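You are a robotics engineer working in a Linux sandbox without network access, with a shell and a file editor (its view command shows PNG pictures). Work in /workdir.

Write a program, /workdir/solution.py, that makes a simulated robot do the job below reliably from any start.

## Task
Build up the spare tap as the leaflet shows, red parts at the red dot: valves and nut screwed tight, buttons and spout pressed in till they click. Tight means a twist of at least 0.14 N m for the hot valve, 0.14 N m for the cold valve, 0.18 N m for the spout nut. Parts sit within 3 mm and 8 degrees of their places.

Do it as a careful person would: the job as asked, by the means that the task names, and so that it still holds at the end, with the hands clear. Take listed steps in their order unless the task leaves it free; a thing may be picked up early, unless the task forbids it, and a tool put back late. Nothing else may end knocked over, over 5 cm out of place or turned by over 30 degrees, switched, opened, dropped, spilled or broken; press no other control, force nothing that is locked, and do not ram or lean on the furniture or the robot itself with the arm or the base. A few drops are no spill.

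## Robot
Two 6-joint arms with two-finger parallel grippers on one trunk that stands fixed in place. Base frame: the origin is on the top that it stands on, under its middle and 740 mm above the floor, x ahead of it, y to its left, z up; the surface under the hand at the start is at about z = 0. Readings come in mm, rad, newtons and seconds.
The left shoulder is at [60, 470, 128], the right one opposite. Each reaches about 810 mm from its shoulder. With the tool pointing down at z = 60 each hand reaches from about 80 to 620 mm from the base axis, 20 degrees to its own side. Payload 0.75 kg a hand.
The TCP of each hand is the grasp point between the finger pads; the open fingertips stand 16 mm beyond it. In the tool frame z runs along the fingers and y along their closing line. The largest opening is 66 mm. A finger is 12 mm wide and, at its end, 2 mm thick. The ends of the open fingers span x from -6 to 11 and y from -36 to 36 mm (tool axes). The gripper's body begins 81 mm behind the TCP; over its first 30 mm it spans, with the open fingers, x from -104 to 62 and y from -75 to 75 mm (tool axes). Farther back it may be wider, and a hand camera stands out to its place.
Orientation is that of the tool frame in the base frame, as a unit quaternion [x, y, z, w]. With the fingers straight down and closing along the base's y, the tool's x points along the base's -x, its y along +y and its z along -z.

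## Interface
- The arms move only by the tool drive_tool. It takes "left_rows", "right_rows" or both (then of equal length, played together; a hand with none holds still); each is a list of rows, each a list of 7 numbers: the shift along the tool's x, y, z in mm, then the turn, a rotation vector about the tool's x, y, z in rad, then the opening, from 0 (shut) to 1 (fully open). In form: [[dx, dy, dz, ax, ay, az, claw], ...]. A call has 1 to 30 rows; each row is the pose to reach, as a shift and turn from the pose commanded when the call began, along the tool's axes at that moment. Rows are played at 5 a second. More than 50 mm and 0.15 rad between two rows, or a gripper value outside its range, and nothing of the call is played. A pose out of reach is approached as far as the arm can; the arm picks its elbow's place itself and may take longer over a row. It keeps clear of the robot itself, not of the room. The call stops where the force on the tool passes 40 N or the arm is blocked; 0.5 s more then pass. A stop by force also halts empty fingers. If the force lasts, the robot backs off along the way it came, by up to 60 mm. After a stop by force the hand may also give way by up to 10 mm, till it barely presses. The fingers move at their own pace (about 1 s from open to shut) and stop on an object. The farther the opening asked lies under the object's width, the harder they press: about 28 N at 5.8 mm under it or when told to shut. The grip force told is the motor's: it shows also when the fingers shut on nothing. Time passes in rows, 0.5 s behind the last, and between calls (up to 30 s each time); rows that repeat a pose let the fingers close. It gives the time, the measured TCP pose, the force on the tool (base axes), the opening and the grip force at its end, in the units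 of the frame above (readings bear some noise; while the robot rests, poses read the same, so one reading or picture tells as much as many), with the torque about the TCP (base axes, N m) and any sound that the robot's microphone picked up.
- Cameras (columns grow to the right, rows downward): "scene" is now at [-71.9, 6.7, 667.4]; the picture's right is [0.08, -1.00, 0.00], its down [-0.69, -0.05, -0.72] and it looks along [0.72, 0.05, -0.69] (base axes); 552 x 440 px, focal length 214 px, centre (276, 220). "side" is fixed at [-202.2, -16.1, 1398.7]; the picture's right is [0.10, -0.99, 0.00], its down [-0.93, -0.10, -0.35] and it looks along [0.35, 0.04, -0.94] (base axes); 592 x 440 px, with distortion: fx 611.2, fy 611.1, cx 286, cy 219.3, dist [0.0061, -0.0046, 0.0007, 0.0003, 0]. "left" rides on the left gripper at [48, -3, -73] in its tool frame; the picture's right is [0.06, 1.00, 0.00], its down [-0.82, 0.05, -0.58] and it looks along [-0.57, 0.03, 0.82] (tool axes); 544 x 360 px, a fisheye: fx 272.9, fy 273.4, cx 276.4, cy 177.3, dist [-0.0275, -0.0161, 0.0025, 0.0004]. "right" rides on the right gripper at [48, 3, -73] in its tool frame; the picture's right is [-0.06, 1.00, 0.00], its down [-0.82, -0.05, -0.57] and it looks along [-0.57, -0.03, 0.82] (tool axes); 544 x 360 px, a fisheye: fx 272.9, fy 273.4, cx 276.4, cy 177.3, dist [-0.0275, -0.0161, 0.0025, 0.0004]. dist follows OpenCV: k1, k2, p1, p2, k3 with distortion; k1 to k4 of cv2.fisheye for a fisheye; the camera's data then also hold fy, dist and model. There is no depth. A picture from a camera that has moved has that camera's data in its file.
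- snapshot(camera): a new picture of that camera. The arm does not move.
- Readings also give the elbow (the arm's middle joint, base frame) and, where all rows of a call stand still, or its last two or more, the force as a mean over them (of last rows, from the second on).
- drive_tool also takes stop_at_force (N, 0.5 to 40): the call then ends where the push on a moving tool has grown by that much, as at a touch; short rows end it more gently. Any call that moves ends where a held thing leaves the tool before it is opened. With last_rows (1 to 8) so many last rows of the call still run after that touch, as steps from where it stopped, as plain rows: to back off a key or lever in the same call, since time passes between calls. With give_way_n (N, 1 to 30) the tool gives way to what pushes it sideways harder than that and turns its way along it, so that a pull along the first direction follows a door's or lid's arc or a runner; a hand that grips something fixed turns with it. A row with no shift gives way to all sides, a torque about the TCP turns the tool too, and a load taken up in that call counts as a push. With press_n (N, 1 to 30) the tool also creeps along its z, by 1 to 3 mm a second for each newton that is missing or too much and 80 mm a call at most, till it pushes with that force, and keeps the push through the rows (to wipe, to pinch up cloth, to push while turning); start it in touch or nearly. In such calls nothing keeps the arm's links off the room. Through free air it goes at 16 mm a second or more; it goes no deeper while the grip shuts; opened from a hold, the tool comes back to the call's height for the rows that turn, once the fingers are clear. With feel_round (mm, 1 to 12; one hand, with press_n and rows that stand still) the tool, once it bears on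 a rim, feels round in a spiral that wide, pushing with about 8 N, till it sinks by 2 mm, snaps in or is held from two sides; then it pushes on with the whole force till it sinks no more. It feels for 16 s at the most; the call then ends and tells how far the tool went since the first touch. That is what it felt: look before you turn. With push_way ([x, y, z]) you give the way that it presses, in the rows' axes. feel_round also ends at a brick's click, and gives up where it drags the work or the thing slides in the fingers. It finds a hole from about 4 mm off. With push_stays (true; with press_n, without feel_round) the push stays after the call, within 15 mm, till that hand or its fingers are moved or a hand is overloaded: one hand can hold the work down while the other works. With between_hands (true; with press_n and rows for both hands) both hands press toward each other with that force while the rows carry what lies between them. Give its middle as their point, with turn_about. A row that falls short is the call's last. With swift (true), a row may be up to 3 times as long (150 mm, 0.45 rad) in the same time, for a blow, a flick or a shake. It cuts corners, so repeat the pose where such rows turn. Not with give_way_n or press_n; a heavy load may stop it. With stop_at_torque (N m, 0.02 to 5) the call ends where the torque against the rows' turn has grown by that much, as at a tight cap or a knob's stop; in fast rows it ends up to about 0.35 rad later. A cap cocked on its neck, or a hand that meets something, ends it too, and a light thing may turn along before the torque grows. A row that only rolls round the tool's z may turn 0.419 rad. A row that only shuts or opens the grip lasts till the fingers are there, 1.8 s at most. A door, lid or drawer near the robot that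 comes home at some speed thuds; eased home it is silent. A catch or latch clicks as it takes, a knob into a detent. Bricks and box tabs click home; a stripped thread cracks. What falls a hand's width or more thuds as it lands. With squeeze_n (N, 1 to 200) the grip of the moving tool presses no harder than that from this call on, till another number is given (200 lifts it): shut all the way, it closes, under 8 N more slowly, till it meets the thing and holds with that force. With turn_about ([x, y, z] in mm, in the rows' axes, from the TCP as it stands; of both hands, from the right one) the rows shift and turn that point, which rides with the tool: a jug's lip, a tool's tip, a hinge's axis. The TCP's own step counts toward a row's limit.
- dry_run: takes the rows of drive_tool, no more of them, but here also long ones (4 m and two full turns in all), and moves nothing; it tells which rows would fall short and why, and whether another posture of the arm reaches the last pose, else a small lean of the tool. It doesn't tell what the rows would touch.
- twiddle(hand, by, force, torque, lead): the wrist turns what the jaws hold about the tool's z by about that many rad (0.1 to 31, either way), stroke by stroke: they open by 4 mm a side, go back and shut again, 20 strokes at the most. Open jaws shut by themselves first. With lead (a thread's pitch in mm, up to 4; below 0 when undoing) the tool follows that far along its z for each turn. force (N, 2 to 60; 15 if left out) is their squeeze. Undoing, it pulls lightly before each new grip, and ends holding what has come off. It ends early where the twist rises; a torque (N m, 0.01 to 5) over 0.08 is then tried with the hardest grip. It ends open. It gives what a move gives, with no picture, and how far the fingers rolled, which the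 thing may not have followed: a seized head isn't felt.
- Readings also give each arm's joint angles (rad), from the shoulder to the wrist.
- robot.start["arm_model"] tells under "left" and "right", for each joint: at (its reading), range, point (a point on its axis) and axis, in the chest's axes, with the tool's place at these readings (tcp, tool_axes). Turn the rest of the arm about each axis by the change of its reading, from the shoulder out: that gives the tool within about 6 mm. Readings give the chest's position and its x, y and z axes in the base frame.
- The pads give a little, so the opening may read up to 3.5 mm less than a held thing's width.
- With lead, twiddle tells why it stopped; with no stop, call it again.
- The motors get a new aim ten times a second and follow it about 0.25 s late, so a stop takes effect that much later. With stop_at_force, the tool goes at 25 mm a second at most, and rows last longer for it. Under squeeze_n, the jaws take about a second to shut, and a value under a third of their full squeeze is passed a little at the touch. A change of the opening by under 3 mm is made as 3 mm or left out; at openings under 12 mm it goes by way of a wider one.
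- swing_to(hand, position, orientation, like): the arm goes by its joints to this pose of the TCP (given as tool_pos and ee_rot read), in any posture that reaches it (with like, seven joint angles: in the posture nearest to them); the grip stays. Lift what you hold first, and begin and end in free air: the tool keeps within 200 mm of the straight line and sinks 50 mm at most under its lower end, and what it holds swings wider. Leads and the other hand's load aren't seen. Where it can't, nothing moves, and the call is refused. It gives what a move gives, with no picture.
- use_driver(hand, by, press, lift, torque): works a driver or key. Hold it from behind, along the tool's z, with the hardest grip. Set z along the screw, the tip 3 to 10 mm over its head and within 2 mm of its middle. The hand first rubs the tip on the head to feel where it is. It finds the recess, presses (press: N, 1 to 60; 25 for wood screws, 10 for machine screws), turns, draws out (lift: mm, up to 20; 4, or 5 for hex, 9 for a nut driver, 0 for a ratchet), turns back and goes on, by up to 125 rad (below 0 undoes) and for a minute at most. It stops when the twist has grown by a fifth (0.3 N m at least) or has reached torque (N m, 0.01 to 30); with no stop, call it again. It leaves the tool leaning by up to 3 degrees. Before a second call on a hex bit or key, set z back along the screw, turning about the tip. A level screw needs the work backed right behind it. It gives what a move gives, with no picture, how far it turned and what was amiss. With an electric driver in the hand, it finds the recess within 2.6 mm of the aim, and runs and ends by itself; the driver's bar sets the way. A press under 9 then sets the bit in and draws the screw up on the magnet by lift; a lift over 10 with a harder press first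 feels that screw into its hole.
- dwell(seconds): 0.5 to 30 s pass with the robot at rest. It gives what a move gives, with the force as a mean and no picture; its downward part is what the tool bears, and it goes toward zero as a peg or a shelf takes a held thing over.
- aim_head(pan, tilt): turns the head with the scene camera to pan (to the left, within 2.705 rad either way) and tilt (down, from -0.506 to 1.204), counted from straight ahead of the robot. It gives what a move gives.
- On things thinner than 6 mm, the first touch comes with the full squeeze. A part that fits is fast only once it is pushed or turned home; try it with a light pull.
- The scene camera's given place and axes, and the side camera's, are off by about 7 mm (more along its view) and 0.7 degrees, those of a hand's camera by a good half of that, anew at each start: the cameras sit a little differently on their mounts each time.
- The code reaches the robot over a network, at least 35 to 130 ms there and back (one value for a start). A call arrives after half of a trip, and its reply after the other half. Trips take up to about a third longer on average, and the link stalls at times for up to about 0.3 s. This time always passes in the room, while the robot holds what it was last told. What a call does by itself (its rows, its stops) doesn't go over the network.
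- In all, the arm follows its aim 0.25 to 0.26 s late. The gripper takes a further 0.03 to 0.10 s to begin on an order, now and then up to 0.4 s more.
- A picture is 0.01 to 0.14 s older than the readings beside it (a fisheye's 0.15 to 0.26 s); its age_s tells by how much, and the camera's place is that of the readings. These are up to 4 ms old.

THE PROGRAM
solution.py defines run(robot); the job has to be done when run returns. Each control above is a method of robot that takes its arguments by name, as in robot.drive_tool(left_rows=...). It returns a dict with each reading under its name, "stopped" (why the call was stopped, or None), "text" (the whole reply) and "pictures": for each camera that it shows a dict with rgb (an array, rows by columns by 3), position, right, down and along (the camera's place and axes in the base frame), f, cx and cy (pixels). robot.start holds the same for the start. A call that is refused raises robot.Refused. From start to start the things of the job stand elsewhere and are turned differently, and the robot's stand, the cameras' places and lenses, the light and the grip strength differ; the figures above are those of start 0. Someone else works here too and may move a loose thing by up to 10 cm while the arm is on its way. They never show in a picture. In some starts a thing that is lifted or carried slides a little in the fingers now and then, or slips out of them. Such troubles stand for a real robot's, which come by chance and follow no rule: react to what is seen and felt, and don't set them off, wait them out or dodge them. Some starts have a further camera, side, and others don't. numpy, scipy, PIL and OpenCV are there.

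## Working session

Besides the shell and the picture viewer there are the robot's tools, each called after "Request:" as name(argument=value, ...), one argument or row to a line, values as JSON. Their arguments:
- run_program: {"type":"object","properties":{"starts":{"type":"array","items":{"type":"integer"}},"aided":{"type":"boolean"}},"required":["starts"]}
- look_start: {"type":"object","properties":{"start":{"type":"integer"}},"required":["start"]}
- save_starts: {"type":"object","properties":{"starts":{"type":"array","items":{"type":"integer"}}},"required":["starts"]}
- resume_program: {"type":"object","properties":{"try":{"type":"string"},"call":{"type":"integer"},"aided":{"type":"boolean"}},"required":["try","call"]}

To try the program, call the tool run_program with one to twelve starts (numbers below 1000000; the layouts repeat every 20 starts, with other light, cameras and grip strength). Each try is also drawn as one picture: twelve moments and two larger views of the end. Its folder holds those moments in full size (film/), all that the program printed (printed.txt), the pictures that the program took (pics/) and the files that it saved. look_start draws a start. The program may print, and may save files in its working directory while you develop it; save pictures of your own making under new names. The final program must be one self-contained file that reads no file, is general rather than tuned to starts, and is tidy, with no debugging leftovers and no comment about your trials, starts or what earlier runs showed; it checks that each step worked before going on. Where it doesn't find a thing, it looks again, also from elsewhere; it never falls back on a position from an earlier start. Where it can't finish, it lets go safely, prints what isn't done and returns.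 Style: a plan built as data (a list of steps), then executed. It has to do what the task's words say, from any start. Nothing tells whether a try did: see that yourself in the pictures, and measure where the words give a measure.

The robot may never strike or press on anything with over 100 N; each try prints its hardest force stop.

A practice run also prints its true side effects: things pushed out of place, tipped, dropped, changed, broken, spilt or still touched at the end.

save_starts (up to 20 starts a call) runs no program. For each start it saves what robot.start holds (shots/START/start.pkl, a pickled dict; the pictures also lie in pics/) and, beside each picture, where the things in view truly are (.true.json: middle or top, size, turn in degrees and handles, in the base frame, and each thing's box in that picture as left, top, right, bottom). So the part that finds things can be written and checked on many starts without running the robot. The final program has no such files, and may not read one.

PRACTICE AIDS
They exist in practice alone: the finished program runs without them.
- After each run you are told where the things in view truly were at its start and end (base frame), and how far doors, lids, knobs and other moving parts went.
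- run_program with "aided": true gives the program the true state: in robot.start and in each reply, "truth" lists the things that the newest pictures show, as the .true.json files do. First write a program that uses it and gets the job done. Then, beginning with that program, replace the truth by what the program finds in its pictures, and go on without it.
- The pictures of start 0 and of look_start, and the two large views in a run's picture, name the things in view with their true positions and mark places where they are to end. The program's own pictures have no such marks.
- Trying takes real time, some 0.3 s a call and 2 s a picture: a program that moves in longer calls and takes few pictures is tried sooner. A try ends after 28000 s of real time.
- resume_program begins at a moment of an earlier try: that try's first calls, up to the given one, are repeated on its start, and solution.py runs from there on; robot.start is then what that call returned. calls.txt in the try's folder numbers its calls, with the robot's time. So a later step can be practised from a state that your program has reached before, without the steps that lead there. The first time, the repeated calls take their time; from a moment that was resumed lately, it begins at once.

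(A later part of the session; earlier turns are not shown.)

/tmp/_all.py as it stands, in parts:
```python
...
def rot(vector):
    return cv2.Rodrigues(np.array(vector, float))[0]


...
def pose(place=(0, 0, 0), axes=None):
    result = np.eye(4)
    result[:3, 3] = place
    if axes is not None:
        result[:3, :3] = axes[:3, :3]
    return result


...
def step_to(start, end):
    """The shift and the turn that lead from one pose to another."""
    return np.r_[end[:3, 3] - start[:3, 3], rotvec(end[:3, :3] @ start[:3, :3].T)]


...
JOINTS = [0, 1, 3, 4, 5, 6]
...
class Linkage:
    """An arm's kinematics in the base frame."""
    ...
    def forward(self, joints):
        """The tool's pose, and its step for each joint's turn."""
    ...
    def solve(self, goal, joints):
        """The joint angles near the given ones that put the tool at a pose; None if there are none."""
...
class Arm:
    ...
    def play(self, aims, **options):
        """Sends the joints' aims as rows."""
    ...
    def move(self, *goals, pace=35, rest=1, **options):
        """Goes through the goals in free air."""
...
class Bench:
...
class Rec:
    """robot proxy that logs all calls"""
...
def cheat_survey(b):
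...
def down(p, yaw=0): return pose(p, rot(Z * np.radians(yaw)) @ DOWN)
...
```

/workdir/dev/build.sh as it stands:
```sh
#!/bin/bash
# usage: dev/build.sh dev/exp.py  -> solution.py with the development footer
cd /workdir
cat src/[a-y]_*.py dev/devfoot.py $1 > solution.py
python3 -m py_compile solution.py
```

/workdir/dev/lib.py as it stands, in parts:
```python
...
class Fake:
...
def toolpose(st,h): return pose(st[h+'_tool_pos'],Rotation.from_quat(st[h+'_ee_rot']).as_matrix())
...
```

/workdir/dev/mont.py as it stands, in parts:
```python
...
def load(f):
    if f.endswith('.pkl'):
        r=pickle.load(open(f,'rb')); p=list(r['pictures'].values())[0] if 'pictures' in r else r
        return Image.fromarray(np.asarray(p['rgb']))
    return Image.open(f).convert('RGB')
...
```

```bash
cd /workdir && cut -c1-200 runs/009_start0/printed.txt | sed 's/  */ /g' | head -150
```

```text
trial 0 mode 0 [ 1.5 -0.2 -1.2]
 [ 1.4 0.4 -2.3] lag [ -2.0 -12.5 4.9 0.5 -2.4 0.3]
 [ 1.3 0.5 -2.3] lag [ -4.2 -10.8 2.3 -0.7 -1.9 -3.0]
 [ -0.8 0.1 -2.0] lag [ -2.5 -12.5 6.0 -0.7 -6.4 -2.6]
 [ -0.8 0.1 -2.0] lag [ -0.7 -12.5 6.0 -0.7 -6.9 -2.6]
 [ -0.8 0.1 -2.0] lag [ 1.0 -12.5 6.0 -0.7 -7.3 -2.6]
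 [ -0.8 0.1 -2.0] lag [ 2.7 -12.5 6.0 -0.7 -7.7 -2.6]
 [ -0.3 0.1 -2.0] lag [ 3.4 -12.6 6.0 -0.7 -8.1 -3.6]
 [ -0.3 0.1 -2.0] lag [ 4.1 -12.6 6.0 -0.7 -8.5 -3.6]
 down [ -0.3 -1.7 -2.3] off arc [ 0.1 -1.9 -1.1] lag [ 3.2 -0.9 2.3 1.2 4.7 -4.5]
 down [ 0.2 -1.6 -2.5] off arc [ 0.6 -1.7 -1.1] lag [ 2.8 8.7 2.4 -0.4 3.9 -2.9]
 down [ 0.5 -1.9 -5.9] off arc [ 0.8 -1.7 -1.0] lag [ 2.3 11.4 2.7 -0.2 3.7 -3.5]
 down [ 0.5 -1.6 -12.1] off arc [ 0.8 -1.0 -2.7] lag [ 2.6 11.9 -2.8 -1.0 5.9 -3.1]
trial 1 mode 1 [ 0.4 0.9 -2.0]
 [ -0.3 -0.7 -3.9] lag [ -0.5 7.7 -2.2 5.0 4.0 -4.7]
 [ -1.7 -0.8 -3.6] lag [ 5.0 9.0 -3.2 1.2 9.6 -3.6]
 [ 0.0 1.3 -4.5] lag [ 2.6 7.7 -4.2 3.8 2.5 -4.8]
 [ 0.1 -1.5 -4.6] lag [ 2.8 7.0 -3.5 3.0 11.2 -4.5]
 [ 0.9 0.3 -4.9] lag [ 1.0 5.2 -1.7 2.8 4.9 -2.1]
 [ -0.3 0.2 -5.2] lag [ 2.6 6.1 -4.1 1.8 7.0 -5.1]
 [ -0.4 -0.9 -5.3] lag [ 2.4 7.8 -7.1 4.0 15.6 -6.0]
 [ 0.1 0.8 -5.1] lag [ 1.9 5.6 -3.1 3.8 5.2 -5.0]
 down [ 0.3 1.6 -9.1] off arc [ 0.2 1.2 -0.1] lag [ 1.8 7.0 -3.6 2.9 -0.0 -1.0]
 down [ 1.4 1.1 -11.3] off arc [ 1.3 0.8 -0.8] lag [ 0.2 13.7 -5.9 1.1 4.6 -4.6]
 down [ 1.3 0.7 -16.2] off arc [ 1.2 0.8 0.1] lag [ 0.0 10.8 -2.9 2.0 1.2 -4.8]
 down [ 1.4 1.1 -21.3] off arc [ 1.2 1.4 -0.3] lag [ -0.4 10.4 -4.5 2.8 -0.3 -5.3]
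trial 2 mode 2 [ -0.3 -0.5 0.4]
 [ -0.2 0.5 -1.3] lag [ 3.0 -8.5 2.0 1.5 5.2 -0.7]
 [ 0.4 0.5 -1.3] lag [ 0.6 -9.0 2.7 4.3 -6.5 -3.2]
 [ 0.5 -1.2 -1.9] lag [ -3.0 -6.9 -2.5 4.0 6.4 -3.5]
 [ 0.4 -0.1 -1.7] lag [ -3.5 -8.2 0.1 3.8 2.2 -1.2]
 [ 0.4 -0.1 -1.7] lag [ -4.1 -8.2 0.1 3.8 2.2 -1.2]
 [ -0.5 0.0 -1.6] lag [ -2.8 -7.6 -0.4 3.8 2.1 0.8]
 [ -0.5 0.0 -1.5] lag [ 3.0 -7.6 -0.1 3.8 1.8 0.8]
 [ -0.5 0.0 -1.5] lag [ 3.8 -7.6 -0.1 3.8 1.8 0.8]
 down [ -0.5 0.0 -1.8] off arc [ -0.0 0.0 -0.3] lag [ 3.8 2.3 -1.0 3.8 2.8 0.8]
 down [ -0.4 -0.4 -3.7] off arc [ 0.0 -0.3 -0.3] lag [ 3.9 8.2 -0.9 3.2 4.0 0.9]
 down [ -0.3 -0.5 -8.4] off arc [ 0.2 0.1 -0.3] lag [ 3.5 8.4 -1.2 3.5 2.5 -1.5]
 down [ -0.4 -0.3 -13.3] off arc [ 0.1 0.6 -1.1] lag [ 4.8 9.6 -3.7 1.0 2.8 -0.1]
trial 3 mode 0 [ -0.4 0.1 -3.1]
 [ -0.5 -0.0 -3.2] lag [ -3.3 -12.2 3.8 0.4 -1.2 -3.8]
 [ -0.4 0.1 -3.4] lag [ -2.4 -11.6 2.1 0.4 -0.1 -3.9]
 [ -0.4 0.1 -3.4] lag [ -1.6 -11.6 2.1 0.4 -0.7 -3.9]
 [ -0.4 0.1 -3.4] lag [ -0.7 -11.6 2.1 0.4 -1.4 -3.9]
 [ -0.4 0.1 -3.4] lag [ 0.1 -11.6 2.1 0.4 -2.1 -3.9]
 [ -0.4 0.1 -3.4] lag [ 1.0 -11.6 2.1 0.4 -2.8 -3.9]
 [ -0.4 0.1 -3.4] lag [ 1.8 -11.6 2.1 0.4 -3.5 -3.9]
 [ -0.3 -0.5 -4.5] lag [ 2.3 -11.9 -1.0 1.0 2.1 -0.3]
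 down [ -0.5 0.7 -5.2] off arc [ -0.1 1.2 -1.1] lag [ 2.9 -1.2 -4.5 -0.1 -0.7 0.4]
 down [ -0.5 0.2 -5.2] off arc [ -0.1 0.8 -0.4] lag [ 2.3 7.6 -2.5 1.5 -0.4 -0.2]
 down [ 0.3 -0.2 -5.9] off arc [ 0.6 0.3 -1.4] lag [ 0.5 18.1 -5.8 2.1 5.1 -4.0]
 down [ 0.1 -0.3 -14.4] off arc [ 0.5 0.8 -1.7] lag [ 0.6 11.7 -6.9 2.6 3.8 2.1]
trial 4 mode 1 [ 1.5 0.2 -4.3]
 [ -0.5 -1.3 -4.9] lag [ 2.6 -12.6 -1.8 -0.0 7.7 -1.8]
 [ -0.4 0.7 -4.8] lag [ 3.2 -11.6 -3.1 0.5 5.8 -0.3]
 [ -0.2 0.2 -4.8] lag [ 3.1 -11.3 -3.5 1.3 6.3 -0.9]
 [ 0.4 -0.6 -4.9] lag [ 2.4 -11.0 -4.3 1.0 10.5 -2.0]
 [ 0.9 2.7 -4.4] lag [ 0.9 -7.0 -9.2 0.8 1.9 -3.0]
 [ 0.3 0.1 -4.6] lag [ 0.4 -6.0 -11.4 1.7 8.1 -2.2]
 [ 0.5 -0.1 -3.1] lag [ -0.5 -6.5 -5.6 1.7 2.6 -2.6]
 [ -0.3 -0.4 -3.1] lag [ 0.9 -6.6 -5.5 0.7 4.5 -2.5]
 down [ -0.2 -0.2 -3.1] off arc [ 0.1 0.3 0.1] lag [ 0.3 3.1 -5.0 1.7 2.6 -3.0]
 down [ -0.5 -0.4 -4.1] off arc [ -0.2 0.1 0.0] lag [ -0.2 11.4 -5.5 4.4 4.1 -3.6]
 down [ -0.4 -0.3 -6.0] off arc [ -0.1 0.3 0.1] lag [ 0.1 17.2 -5.1 3.0 2.4 -3.3]
 down [ -0.1 -0.6 -12.3] off arc [ 0.2 0.5 0.3] lag [ -0.1 13.9 -4.4 2.1 0.7 -3.5]
trial 5 mode 2 [ -2.0 0.7 -5.3]
 [ -0.2 0.4 -5.5] lag [ 3.5 -13.0 -0.8 -0.4 -6.0 1.9]
 [ 0.7 -0.6 -5.3] lag [ 1.9 -13.4 0.6 -1.0 -3.8 0.4]
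 [ 0.7 -0.0 -5.3] lag [ -3.2 -13.3 0.3 -1.5 3.2 0.6]
 [ 0.7 -0.0 -5.3] lag [ -4.1 -13.3 0.3 -1.5 3.2 0.6]
 [ 0.7 -0.0 -5.3] lag [ -5.1 -13.3 0.3 -1.5 3.2 0.6]
 [ -0.2 0.2 -5.5] lag [ -3.6 -13.2 -0.5 -3.2 2.8 2.9]
 [ -0.2 0.2 -5.5] lag [ -3.6 -13.2 -0.5 -3.2 2.8 2.9]
 [ -0.2 0.2 -5.5] lag [ -3.6 -13.2 -0.5 -3.2 2.8 2.9]
 down [ -0.8 0.7 -7.1] off arc [ -0.6 0.4 -2.1] lag [ -2.9 -2.3 -7.3 -2.0 7.1 -0.3]
 down [ -1.4 0.7 -7.2] off arc [ -1.2 0.5 -2.3] lag [ -1.7 7.9 -8.0 -2.0 7.6 1.0]
 down [ -1.5 0.5 -7.3] off arc [ -1.3 0.2 -1.7] lag [ -1.6 16.7 -6.3 -2.0 7.1 1.1]
 down [ -1.6 1.1 -13.4] off arc [ -1.3 1.3 -1.9] lag [ -1.3 15.0 -7.0 -2.2 2.4 1.4]
trial 6 mode 0 [ 1.3 0.3 -2.6]
 [ 1.3 0.3 -2.6] lag [ -2.8 -12.0 4.3 -0.2 -3.9 0.9]
 [ 1.3 0.3 -2.6] lag [ -5.4 -12.0 4.3 -0.2 -5.3 0.9]
 [ -0.9 -0.2 -2.7] lag [ -3.7 -14.2 7.5 -0.2 -7.8 -0.7]
 [ -1.0 -0.1 -3.5] lag [ -1.8 -13.4 3.6 -0.2 -3.4 -0.5]
 [ -1.0 0.2 -3.3] lag [ 0.3 -12.2 2.2 -0.2 -2.9 -0.4]
 [ -1.0 0.0 -3.3] lag [ 1.7 -12.3 2.4 1.5 -3.2 -1.1]
 [ 0.0 -0.2 -3.4] lag [ 2.0 -11.7 1.1 0.5 -0.8 -2.8]
 [ 0.1 0.3 -3.7] lag [ 1.8 -9.6 -3.3 0.5 2.4 -3.0]
 down [ 0.3 0.1 -4.3] off arc [ 0.2 -0.2 -0.2] lag [ 1.3 -0.5 -3.9 0.5 3.9 -3.5]
 down [ 0.3 0.1 -4.3] off arc [ 0.2 -0.2 -0.2] lag [ 1.3 9.5 -3.9 0.5 3.9 -3.5]
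 down [ 1.1 1.1 -9.6] off arc [ 1.0 1.1 -2.1] lag [ -0.6 12.6 -10.3 1.3 3.8 -1.4]
 down [ 1.1 -0.0 -9.8] off arc [ 1.0 0.0 -1.7] lag [ -0.5 21.5 -9.1 1.0 8.2 -3.3]
trial 7 mode 1 [ -0.6 0.4 -3.2]
 [ -0.7 -0.4 -4.7] lag [ 1.3 6.7 -3.3 -1.2 5.1 -1.5]
 [ 0.2 -0.6 -4.8] lag [ 1.1 9.0 -7.2 -1.9 13.0 0.9]
 [ -0.4 1.0 -4.8] lag [ 1.8 6.5 -3.3 -1.1 2.2 -2.2]
 [ 0.6 -0.6 -4.8] lag [ 0.8 7.0 -4.1 -2.4 7.7 -1.7]
 [ -0.5 1.3 -4.9] lag [ 2.0 5.5 -2.2 -1.6 -2.2 0.3]
 [ -0.3 -0.4 -4.9] lag [ 3.3 6.7 -4.0 -4.0 4.2 1.0]
 [ -0.2 -0.4 -4.9] lag [ 2.3 6.6 -3.7 -1.2 5.2 -0.6]
 [ 0.2 0.1 -4.9] lag [ 1.2 7.2 -4.7 -0.1 5.3 -2.0]
 down [ 0.6 0.3 -4.8] off arc [ 0.4 0.2 0.2] lag [ 1.1 16.9 -4.0 -1.8 3.7 -2.1]
 down [ 0.6 -0.3 -8.7] off arc [ 0.4 -0.0 0.7] lag [ 0.5 17.3 -2.3 -0.5 2.8 -2.8]
 down [ 0.7 -0.5 -12.3] off arc [ 0.5 0.0 0.3] lag [ 0.2 20.3 -3.7 -0.4 3.9 -3.0]
 down [ 0.5 -0.9 -16.3] off arc [ 0.3 -0.1 0.4] lag [ 1.3 21.4 -3.5 -1.9 4.2 -1.8]
trial 8 mode 2 [ 3.5 0.1 -0.5]
 [ 1.6 -0.1 -1.5] lag [ -5.6 -12.5 7.6 3.4 -2.0 -2.6]
 [ 0.6 -0.1 -2.6] lag [ -6.2 -14.2 6.7 4.2 -1.3 -3.0]
 [ -0.3 -0.1 -2.6] lag [ -5.2 -14.0 6.3 4.2 -1.2 -3.0]
 [ 0.3 0.7 -5.0] lag [ 1.8 -11.9 -5.1 3.0 5.7 -6.0]
 [ 0.6 -1.9 -4.5] lag [ -3.4 -10.4 -6.1 3.5 7.9 -4.8]
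 [ 0.6 -1.1 -4.9] lag [ -3.8 -8.7 -10.3 2.4 14.6 -2.4]
 [ 0.6 0.6 -4.8] lag [ -5.0 -8.3 -10.6 3.4 10.2 -2.7]
 [ 0.5 -2.1 -5.0] lag [ -5.3 -9.2 -9.7 2.8 6.5 -2.3]
 down [ 0.1 -2.5 -5.0] off arc [ -0.4 -0.5 -1.2] lag [ -4.7 3.2 -13.9 3.2 12.7 -1.7]
 down [ 0.0 -2.4 -4.9] off arc [ -0.4 -0.3 -0.5] lag [ -4.9 11.9 -11.2 4.0 9.6 -5.8]
 down [ -0.5 -2.2 -7.8] off arc [ -0.9 0.1 -0.4] lag [ -4.3 16.0 -10.9 5.0 6.9 -5.2]
 down [ -0.7 -2.6 -12.8] off arc [ -1.2 0.1 -0.6] lag [ -3.5 16.7 -11.8 4.2 8.2 -2.4]
trial 9 mode 0 [ -1.0 2.3 -1.0]
 [ -0.6 -0.4 -1.5] lag [ 1.1 2.1 -11.2 0.6 8.2 -4.1]
 [ -0.6 -0.4 -1.5] lag [ 2.5 2.1 -11.2 0.6 10.2 -4.1]
 [ 0.1 -0.4 -1.2] lag [ 3.0 1.2 -8.7 -1.1 9.7 -2.8]
 [ 0.1 -0.4 -1.2] lag [ 3.3 2.6 -10.9 -2.2 14.4 -0.4]
 [ 0.1 -0.4 -1.2] lag [ 3.1 2.6 -10.9 -2.2 16.5 -0.4]
 [ 0.0 1.9 -1.3] lag [ 2.5 1.2 -9.0 -0.9 4.8 -2.9]
 [ 0.1 1.5 -1.3] lag [ 2.8 0.8 -8.3 -1.9 -3.2 -2.5]
 [ -0.1 -1.8 -1.3] lag [ 2.6 1.3 -9.3 -0.9 7.1 -4.5]
 down [ -0.0 -1.2 -1.2] off arc [ 0.1 0.6 -0.5] lag [ 2.0 12.5 -10.8 0.1 5.8 0.9]
 down [ 0.2 -2.3 -2.4] off arc [ 0.3 -0.3 0.4] lag [ 1.6 18.2 -8.0 0.2 7.2 0.5]
 down [ 0.5 -1.5 -7.9] off arc [ 0.6 0.9 -0.5] lag [ 1.8 18.6 -10.8 -2.0 4.2 0.7]
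 down [ 0.4 -2.1 -11.0] off arc [ 0.5 0.5 -0.4] lag [ 1.8 22.2 -10.7 -1.5 6.1 -1.3]
Traceback (most recent call last):
 File "solution.py", line 893, in run
 try: experiment(robot)
 ~~~~~~~~~~^^^^^^^
 File "solution.py", line 950, in experiment
 a.move(up(g, 40), up(g, 0))
 ~~~~~~^^^^^^^^^^^^^^^^^^^^^
 File "solution.py", line 700, in move
 raise Setback(f"the {self.side} arm can't reach that far")
<run_path>.Setback: the left arm can't reach that far
```

```bash
cd /workdir/dev && export OMP_NUM_THREADS=1 OPENBLAS_NUM_THREADS=1 && cat > fr1.py <<'EOF'
from lib import *
def series(run,side,start=0):
    st=Fake(start).start; lk=Linkage(st['arm_model'][side],np.array(st['chest position']))
    log=pickle.load(open(glob.glob(f'/workdir/runs/{run:03d}_*')[0]+'/log.pkl','rb'))
    C=toolpose(st,side); q=lk.solve(C,np.array(st[side+'_joint angles'])[JOINTS]); qc=q; out=[]
    for name,kw,r in log:
        if name=='drive_tool' and side+'_rows' in kw:
            if r['stopped'] or 'press_n' in kw: break
            row=kw[side+'_rows'][-1]; C=C@pose(row[:3],rot(row[3:6]))
        elif name!='dwell': continue
        raw=np.array(r[side+'_joint angles'])[JOINTS]
        q1=lk.solve(toolpose(r,side),raw); qc1=lk.solve(C,q1); J=lk.forward(q1)[1]
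        tau=np.array(r[side+'_ft_force'])@J[:3]/1000+np.array(r[side+'_ft_torque'])@J[3:]
        out.append((qc1,q1,raw,tau,qc1-qc,step_to(toolpose(r,side),C))); q,qc=q1,qc1
    return out
np.set_printoptions(precision=2,formatter={'float':lambda v:'%6.2f'%v})
for run in (8,9):
    o=series(run,'left'); qc,q,raw,tau,dc,e=(np.array(x) for x in zip(*o))
    lag=qc-(raw+(q-raw).mean(0))
    for j in range(6):
        p=np.polyfit(lag[:,j],tau[:,j],1); res=tau[:,j]-np.polyval(p,lag[:,j])
        print(run,j,'slope',p[0].round(1),'off',p[1].round(3),'sd tau',tau[:,j].std().round(3),'res',res.std().round(3),'tau range',np.percentile(tau[:,j],[0,5,95,100]),'lag sd',(1000*lag[:,j].std()).round(1))
    if run==8:
        for i in range(len(o)):
            if 38<i<90: print(i,1000*dc[i],'|',1000*lag[i],'|',tau[i])
EOF
python3 fr1.py | sed 's/  */ /g'
```

```text
8 0 slope -4.5 off -0.031 sd tau 0.25 res 0.25 tau range [ -0.53 -0.42 0.38 0.70] lag sd 1.0
8 1 slope -8.3 off 0.126 sd tau 0.384 res 0.374 tau range [ -0.82 -0.47 0.76 1.19] lag sd 10.2
8 2 slope -80.1 off 0.084 sd tau 0.724 res 0.662 tau range [ -1.78 -1.19 1.33 1.51] lag sd 3.6
8 3 slope -5.0 off 0.005 sd tau 0.104 res 0.103 tau range [ -0.23 -0.18 0.16 0.24] lag sd 2.5
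8 4 slope -20.6 off -0.126 sd tau 0.533 res 0.527 tau range [ -1.12 -0.95 0.98 1.14] lag sd 3.9
8 5 slope -0.2 off 0.002 sd tau 0.021 res 0.021 tau range [ -0.05 -0.03 0.03 0.06] lag sd 2.0
39 [ 0.00 0.00 0.00 0.00 0.00 0.00] | [ -0.66 -26.87 0.92 2.16 -2.12 -0.29] | [ -0.08 0.30 0.13 0.04 -0.14 0.01]
40 [ 0.00 0.11 39.83 0.00 0.07 -0.00] | [ -0.66 -19.77 5.75 2.16 -0.05 -0.29] | [ -0.41 -0.82 -1.78 -0.18 -1.12 -0.04]
41 [ -0.00 -0.00 0.00 -0.00 -0.00 -0.00] | [ -0.66 -17.77 0.75 2.16 1.95 -0.29] | [ 0.16 -0.06 -1.17 0.02 -0.95 -0.01]
42 [ 0.00 0.00 0.00 0.00 0.00 0.00] | [ -0.66 -17.77 0.75 2.16 1.95 -0.29] | [ -0.14 -0.34 -1.39 -0.05 -1.00 -0.02]
43 [ 0.00 0.00 0.00 0.00 0.00 0.00] | [ -0.66 -17.77 0.75 2.16 1.95 -0.29] | [ 0.38 0.02 -1.21 0.14 -1.02 -0.03]
44 [ 0.00 0.01 2.99 0.00 0.00 -0.00] | [ -0.66 -17.76 3.74 4.16 1.95 -0.29] | [ 0.01 -0.57 -1.19 0.02 -0.81 -0.01]
45 [ 0.00 0.01 2.99 0.00 0.00 -0.00] | [ -0.66 -17.75 6.72 4.16 1.96 -0.29] | [ -0.21 -0.22 -1.26 -0.08 -0.98 -0.02]
46 [ 0.00 0.01 2.99 0.00 0.00 -0.00] | [ -0.66 -17.75 0.71 4.16 4.96 -0.29] | [ 0.02 -0.14 -1.19 0.01 -0.93 -0.03]
47 [ -0.00 -0.01 -2.99 -0.00 -0.00 0.00] | [ -0.66 -17.75 -2.28 4.16 4.96 -0.29] | [ 0.35 -0.16 -1.27 0.18 -1.04 -0.02]
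48 [ -0.00 -0.01 -2.99 -0.00 -0.00 0.00] | [ -0.66 -17.76 -5.26 4.16 3.95 -0.29] | [ -0.18 0.69 0.37 -0.08 -0.08 0.03]
49 [ -0.00 -0.01 -2.99 -0.00 -0.00 0.00] | [ -0.66 -17.77 -3.25 4.16 -2.05 -0.29] | [ 0.07 0.74 0.57 0.05 0.06 0.04]
50 [ -0.00 -0.01 -2.99 -0.00 -0.00 0.00] | [ -0.66 -17.78 -0.24 4.16 -7.06 -0.29] | [ -0.51 0.77 0.73 -0.22 0.18 0.02]
51 [ -0.00 -0.01 -2.99 -0.00 -0.01 0.00] | [ -0.66 -17.78 -3.23 0.16 -7.06 -0.29] | [ 0.09 0.58 0.33 0.09 0.03 0.03]
52 [ -0.00 -0.11 -39.82 -0.00 -0.07 -0.00] | [ -0.66 -17.89 -14.05 2.16 -0.13 -0.29] | [ -0.15 0.77 0.44 -0.06 0.05 0.01]
53 [ 0.00 -0.00 0.00 0.00 -0.00 0.00] | [ -0.66 -17.89 -14.05 2.16 -0.13 -0.29] | [ 0.26 0.82 0.21 0.08 -0.22 0.02]
54 [ 0.00 0.00 0.00 0.00 0.00 0.00] | [ -0.66 -17.89 -14.05 2.16 -0.13 -0.29] | [ 0.70 0.82 0.44 0.24 -0.01 0.01]
55 [ 0.00 0.00 0.00 0.00 0.00 0.00] | [ -0.66 -17.89 -14.05 2.16 -0.13 -0.29] | [ 0.17 0.55 0.36 0.05 0.09 -0.03]
56 [ 0.00 0.00 -0.00 40.00 -0.00 -0.08] | [ -0.66 -17.89 1.95 5.15 -5.13 -0.38] | [ 0.12 0.16 -0.13 0.01 -0.23 0.02]
57 [ -0.00 -0.00 0.00 -0.00 -0.00 -0.00] | [ -0.66 -17.89 1.95 4.15 -5.13 -0.38] | [ 0.56 -0.20 -0.69 0.23 -0.47 0.02]
58 [ 0.00 -0.00 0.00 0.00 -0.00 0.00] | [ -0.66 -17.89 1.95 4.15 -3.13 -0.38] | [ -0.53 0.08 -0.40 -0.23 -0.33 0.02]
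59 [ 0.00 0.00 0.00 0.00 0.00 0.00] | [ -0.66 -17.89 1.95 4.15 -3.13 -0.38] | [ -0.33 0.23 -0.58 -0.12 -0.60 0.00]
60 [ 0.00 0.00 -0.00 3.00 0.00 -0.01] | [ -0.66 -17.89 1.95 7.15 -3.13 -0.38] | [ -0.32 0.18 -0.29 -0.18 -0.31 0.01]
61 [ 0.00 0.00 -0.00 3.00 0.00 -0.01] | [ -0.66 -17.89 1.95 10.15 -3.13 -0.39] | [ -0.02 0.32 -0.11 -0.01 -0.24 0.02]
62 [ 0.00 -0.00 0.00 3.00 0.00 -0.01] | [ -0.66 -17.89 1.95 2.15 -3.13 -0.39] | [ -0.14 0.20 -0.53 -0.06 -0.55 -0.01]
63 [ 0.00 -0.00 0.00 -3.00 -0.00 0.01] | [ -0.66 -17.89 1.95 1.15 -3.13 -0.39] | [ -0.32 0.28 -0.40 -0.06 -0.48 0.00]
64 [ -0.00 -0.00 0.00 -3.00 -0.00 0.01] | [ -0.66 -17.89 1.95 0.15 -2.13 -0.38] | [ 0.01 -0.19 -1.00 0.04 -0.76 -0.04]
65 [ -0.00 0.00 -0.00 -3.00 0.00 0.01] | [ -0.66 -17.89 1.95 -2.85 -2.13 -0.38] | [ -0.23 -0.05 -0.82 -0.06 -0.67 0.00]
66 [ 0.00 -0.00 0.00 -3.00 0.00 0.01] | [ -0.66 -17.89 1.95 -5.85 -2.13 1.63] | [ 0.34 0.27 -0.86 0.15 -0.90 0.00]
67 [ -0.00 0.00 -0.00 -3.00 0.00 0.01] | [ -0.66 -17.89 1.95 -1.85 -2.13 1.64] | [ -0.29 -0.07 -0.06 -0.07 -0.06 0.04]
68 [ -0.00 -0.00 0.00 -40.00 0.00 0.08] | [ -0.66 -17.89 1.95 -6.84 -2.13 3.72] | [ 0.09 0.14 -0.29 0.02 -0.37 -0.02]
69 [ 0.00 0.00 -0.00 0.00 0.00 0.00] | [ -0.66 -17.89 1.95 -5.84 -2.13 3.72] | [ -0.10 0.40 0.08 0.00 -0.13 -0.02]
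70 [ 0.00 -0.00 0.00 0.00 -0.00 0.00] | [ -0.66 -17.89 1.95 -5.84 -2.13 3.72] | [ 0.11 0.50 -0.01 0.10 -0.29 -0.01]
71 [ 0.00 0.00 0.00 0.00 0.00 0.00] | [ -0.66 -17.89 1.95 -5.84 -2.13 3.72] | [ -0.17 0.43 0.17 -0.05 -0.08 0.01]
72 [ -0.00 -0.00 -0.00 0.00 40.00 0.00] | [ -0.66 -17.89 1.95 -0.84 -0.13 -2.28] | [ -0.02 0.41 0.03 0.02 -0.24 -0.00]
73 [ -0.00 0.00 -0.00 -0.00 0.00 -0.00] | [ -0.66 -17.89 1.95 -0.84 -2.13 -0.28] | [ 0.12 0.21 -0.04 0.11 -0.22 -0.00]
74 [ 0.00 0.00 0.00 0.00 0.00 0.00] | [ -0.66 -17.89 1.95 -0.84 -2.13 -0.28] | [ -0.42 0.17 -0.03 -0.17 -0.19 -0.02]
75 [ 0.00 0.00 0.00 0.00 0.00 0.00] | [ -0.66 -17.89 1.95 -0.84 -2.13 -0.28] | [ 0.27 0.64 0.22 0.09 -0.21 -0.02]
76 [ 0.00 -0.00 0.00 0.00 3.00 0.00] | [ -0.66 -17.89 1.95 -0.84 0.87 -0.28] | [ 0.51 0.35 0.14 0.22 -0.10 0.03]
77 [ 0.00 -0.00 0.00 0.00 3.00 0.00] | [ -0.66 -17.89 1.95 -0.84 3.87 -0.28] | [ -0.22 0.12 -0.73 -0.09 -0.76 -0.02]
78 [ -0.00 0.00 -0.00 0.00 3.00 0.00] | [ -0.66 -17.89 1.95 -0.84 1.87 -0.28] | [ -0.17 0.16 -0.57 -0.03 -0.62 0.03]
79 [ 0.00 0.00 -0.00 -0.00 -3.00 -0.00] | [ -0.66 -17.89 1.95 -0.84 -1.13 -0.28] | [ 0.11 0.07 -0.16 0.09 -0.23 -0.02]
80 [ 0.00 0.00 -0.00 -0.00 -3.00 -0.00] | [ -0.66 -17.89 1.95 -0.84 -6.13 -0.28] | [ -0.07 0.64 0.73 -0.02 0.27 -0.03]
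81 [ -0.00 0.00 -0.00 -0.00 -3.00 -0.00] | [ -0.66 -17.89 1.95 3.16 -7.13 -0.28] | [ 0.06 0.33 0.10 0.08 -0.05 -0.01]
82 [ 0.00 -0.00 0.00 -0.00 -3.00 -0.00] | [ -0.66 -17.89 1.95 -0.84 -5.13 -0.28] | [ 0.23 0.04 -0.60 0.06 -0.53 0.02]
83 [ -0.00 0.00 -0.00 -0.00 -3.00 -0.00] | [ -0.66 -17.89 1.95 -0.84 -8.13 -0.28] | [ -0.18 0.87 0.73 -0.11 0.20 0.00]
84 [ 0.00 0.00 -0.00 -0.00 -40.00 -0.00] | [ -0.66 -17.89 3.95 1.16 -11.13 -0.28] | [ -0.19 0.45 -0.09 -0.02 -0.29 -0.00]
85 [ -0.00 -0.00 0.00 -0.00 -0.00 -0.00] | [ -0.66 -17.89 3.95 1.16 -11.13 -0.28] | [ 0.16 0.65 0.24 0.14 -0.07 -0.04]
86 [ 0.00 0.00 0.00 0.00 0.00 0.00] | [ -0.66 -17.89 3.95 1.16 -11.13 -0.28] | [ -0.26 0.52 0.09 -0.08 -0.16 -0.01]
87 [ 0.00 0.00 0.00 0.00 0.00 0.00] | [ -0.66 -17.89 3.95 1.16 -11.13 -0.28] | [ 0.05 -0.02 -0.17 0.02 -0.08 -0.00]
88 [ 0.00 -0.00 0.00 0.00 -0.00 40.00] | [ -0.66 -17.89 3.95 -0.84 -6.13 4.72] | [ 0.27 0.40 0.03 0.16 -0.16 0.01]
89 [ -0.00 -0.00 0.00 -0.00 -0.00 -0.00] | [ -0.66 -17.89 3.95 3.16 -6.13 -0.28] | [ 0.11 0.72 0.41 0.10 -0.01 -0.01]
9 0 slope -20.2 off -0.024 sd tau 0.241 res 0.234 tau range [ -0.54 -0.38 0.37 0.58] lag sd 2.8
9 1 slope -1.4 off -0.076 sd tau 0.364 res 0.364 tau range [ -0.91 -0.60 0.60 0.91] lag sd 11.2
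9 2 slope -61.2 off -0.487 sd tau 0.706 res 0.624 tau range [ -1.72 -1.45 0.75 1.06] lag sd 5.4
9 3 slope 2.2 off -0.013 sd tau 0.098 res 0.098 tau range [ -0.25 -0.16 0.17 0.25] lag sd 1.8
9 4 slope 21.9 off -0.349 sd tau 0.514 res 0.502 tau range [ -1.26 -1.13 0.48 0.78] lag sd 5.0
9 5 slope -1.6 off -0.003 sd tau 0.021 res 0.021 tau range [ -0.05 -0.03 0.04 0.05] lag sd 1.8
```

```bash
cd /workdir && cat > dev/x3.py <<'EOF'
def experiment(robot):
    b = Bench(Rec(robot)); cheat_survey(b)
    L, R = b.arms['left'], b.arms['right']
    a = L
    np.set_printoptions(precision=1,formatter={'float':lambda v:'%6.1f'%v})
    R.move(down([-130, -300, 220]))
    a.opening = 30
    a.move(down([14, 75, 150]))
    q0 = a.aim.copy()
    def rep(tag):
        raw = np.array(b.robot.log[-1][2]['left_joint angles'])[JOINTS]
        print(f'{tag:8s} aim', 1000*(a.aim-q0), 'q', 1000*(a.joints-q0), 'raw', 1000*(raw-q0))
    kick = np.array([0,0,0,0,0,0.04])
    for j in (4, 2, 3):
        e = np.eye(6)[j] / 1000
        for d in [2]*8 + [-2]*14 + [2]*6:
            aim = a.aim + d*e
            a.play([aim + kick, aim, aim]); rep(f'j{j} {d}')
EOF
dev/build.sh dev/x3.py
```

```text
(no output)
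```

Request:
run_program(
  starts=[0],
  aided=true,
)

```text
start 0: the program ran to its end; ended at 104 s after 86 calls; force stops 0; side effects: none; picture: runs/010_start0/film.png
truly, at the start (base frame, mm): valve jumper middle [223.0, 140.0, 42.0], turned -90.0 degrees; fibre washer middle [223.0, 80.0, 35.0], turned -90.0 degrees; valve shroud middle [368.0, 145.0, 41.0], turned -90.0 degrees; cross head middle [338.0, 240.0, 33.0], turned -110.0 degrees; valve jumper middle [223.0, -180.0, 42.0], turned -90.0 degrees; fibre washer middle [223.0, -120.0, 35.0], turned -90.0 degrees; valve shroud middle [368.0, -185.0, 41.0], turned -90.0 degrees; cross head middle [338.0, -280.0, 33.0], turned -70.0 degrees; spout seal middle [223.0, 15.0, 36.0], turned -90.0 degrees; hot valve middle [298.0, 155.0, 60.0], turned -90.0 degrees; index button middle [253.0, 225.0, 30.0], turned -90.0 degrees; cold valve middle [298.0, -195.0, 60.0], turned -90.0 degrees; index button middle [253.0, -265.0, 30.0], turned -90.0 degrees; spout nut middle [223.0, -55.0, 33.0], turned -90.0 degrees; swan neck spout middle [425.0, -205.0, 117.0], turned 180.0 degrees; mixer body middle [350.0, -20.0, 56.0], turned -90.0 degrees
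truly, at the end (base frame, mm): valve jumper middle [223.0, 140.0, 42.0], turned -90.0 degrees; fibre washer middle [223.0, 80.0, 35.0], turned -90.0 degrees; valve shroud middle [368.0, 145.0, 41.0], turned -90.0 degrees; cross head middle [338.0, 240.0, 33.0], turned -110.0 degrees; valve jumper middle [223.0, -180.0, 42.0], turned -90.0 degrees; fibre washer middle [223.0, -120.0, 35.0], turned -90.0 degrees; valve shroud middle [368.0, -185.0, 41.0], turned -90.0 degrees; cross head middle [338.0, -280.0, 33.0], turned -70.0 degrees; spout seal middle [223.0, 15.0, 36.0], turned -90.0 degrees; hot valve middle [298.0, 155.0, 60.0], turned -90.0 degrees; index button middle [253.0, 225.0, 30.0], turned -90.0 degrees; cold valve middle [298.0, -195.0, 60.0], turned -90.0 degrees; index button middle [253.0, -265.0, 30.0], turned -90.0 degrees; spout nut middle [223.0, -55.0, 33.0], turned -90.0 degrees; swan neck spout middle [425.0, -205.0, 117.0], turned 180.0 degrees; mixer body middle [350.0, -20.0, 56.0], turned -90.0 degrees
  -0.6   -3.5    5.3   -0.1    3.6] raw [   1.5   -2.1   -0.7    5.0   -2.4    2.7]
j3 -2    aim [   0.0    0.0    0.0    6.0    0.0    0.0] q [   0.9   -1.0   -2.9    5.3   -0.4    3.5] raw [   1.5   -2.1   -0.7    5.0   -2.4    3.7]
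j3 -2    aim [   0.0    0.0    0.0    4.0    0.0    0.0] q [   0.6   -0.5   -3.7    5.3   -0.0    1.2] raw [   1.5   -2.1   -2.7    5.0   -2.4    2.7]
j3 -2    aim [   0.0    0.0    0.0    2.0    0.0    0.0] q [   0.5   -1.5   -1.3    1.3   -6.3    1.0] raw [   1.5   -2.1   -0.7    1.0   -6.4    2.7]
j3 -2    aim [   0.0    0.0    0.0   -0.0    0.0    0.0] q [   0.5   -1.5   -1.4   -0.2   -0.1    5.0] raw [   1.5   -2.1   -0.7    0.0   -1.4    5.7]
j3 -2    aim [   0.0    0.0    0.0   -2.0    0.0    0.0] q [   0.6   -2.1   -1.1   -5.3   -3.1    2.9] raw [   1.5   -2.1   -0.7   -4.0   -2.4    2.7]
j3 -2    aim [   0.0    0.0    0.0   -4.0    0.0    0.0] q [   0.6   -2.1   -1.1   -5.3   -3.0    6.9] raw [   1.5   -2.1   -0.7   -4.0   -2.4    5.7]
j3 -2    aim [   0.0    0.0    0.0   -6.0    0.0    0.0] q [   0.2   -2.0   -1.2   -5.3   -3.0    4.4] raw [  -0.5   -2.1   -0.7   -4.0   -2.4    3.7]
j3 -2    aim [   0.0    0.0    0.0   -8.0    0.0    0.0] q [  -0.3   -0.5    0.3   -8.0   -5.4   -0.1] raw [  -0.5   -2.1    2.3   -9.0   -8.4    0.7]
j3 -2    aim [   0.0    0.0    0.0  -10.0    0.0    0.0] q [  -0.3   -0.4    0.2   -8.0   -5.4    3.9] raw [  -0.5   -2.1    2.3   -9.0   -8.4    2.7]
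j3 -2    aim [   0.0    0.0    0.0  -12.0    0.0    0.0] q [  -0.6   -2.2    3.8  -11.4   -9.4   -0.4] raw [  -0.5   -2.1    2.3  -12.0   -9.4    0.7]
j3 2     aim [   0.0    0.0    0.0  -10.0    0.0    0.0] q [   0.4   -1.4    2.5  -13.6   -5.5    4.4] raw [  -0.5   -2.1    2.3  -12.0   -6.4    3.7]
j3 2     aim [   0.0    0.0    0.0   -8.0    0.0    0.0] q [  -0.1   -1.3    2.0  -11.9   -4.0    6.0] raw [  -0.5   -2.1    2.3  -12.0   -6.4    5.7]
j3 2     aim [   0.0    0.0    0.0   -6.0    0.0    0.0] q [   0.3   -0.8    1.2  -12.9   -2.0    6.4] raw [  -0.5   -2.1    2.3  -12.0   -4.4    5.7]
j3 2     aim [   0.0    0.0    0.0   -4.0    0.0    0.0] q [   0.1   -0.5    0.8  -10.2   -2.4    8.3] raw [  -0.5   -2.1    2.3  -11.0   -4.4    7.7]
j3 2     aim [   0.0    0.0    0.0   -2.0    0.0    0.0] q [  -0.1   -1.3    2.7   -7.0   -8.6    6.2] raw [  -0.5   -2.1    4.3   -7.0   -9.4    5.7]
j3 2     aim [   0.0    0.0    0.0   -0.0    0.0    0.0] q [   0.1   -0.6    1.5   -3.0   -3.3    6.5] raw [  -0.5   -2.1    4.3   -4.0   -6.4    5.7]
```

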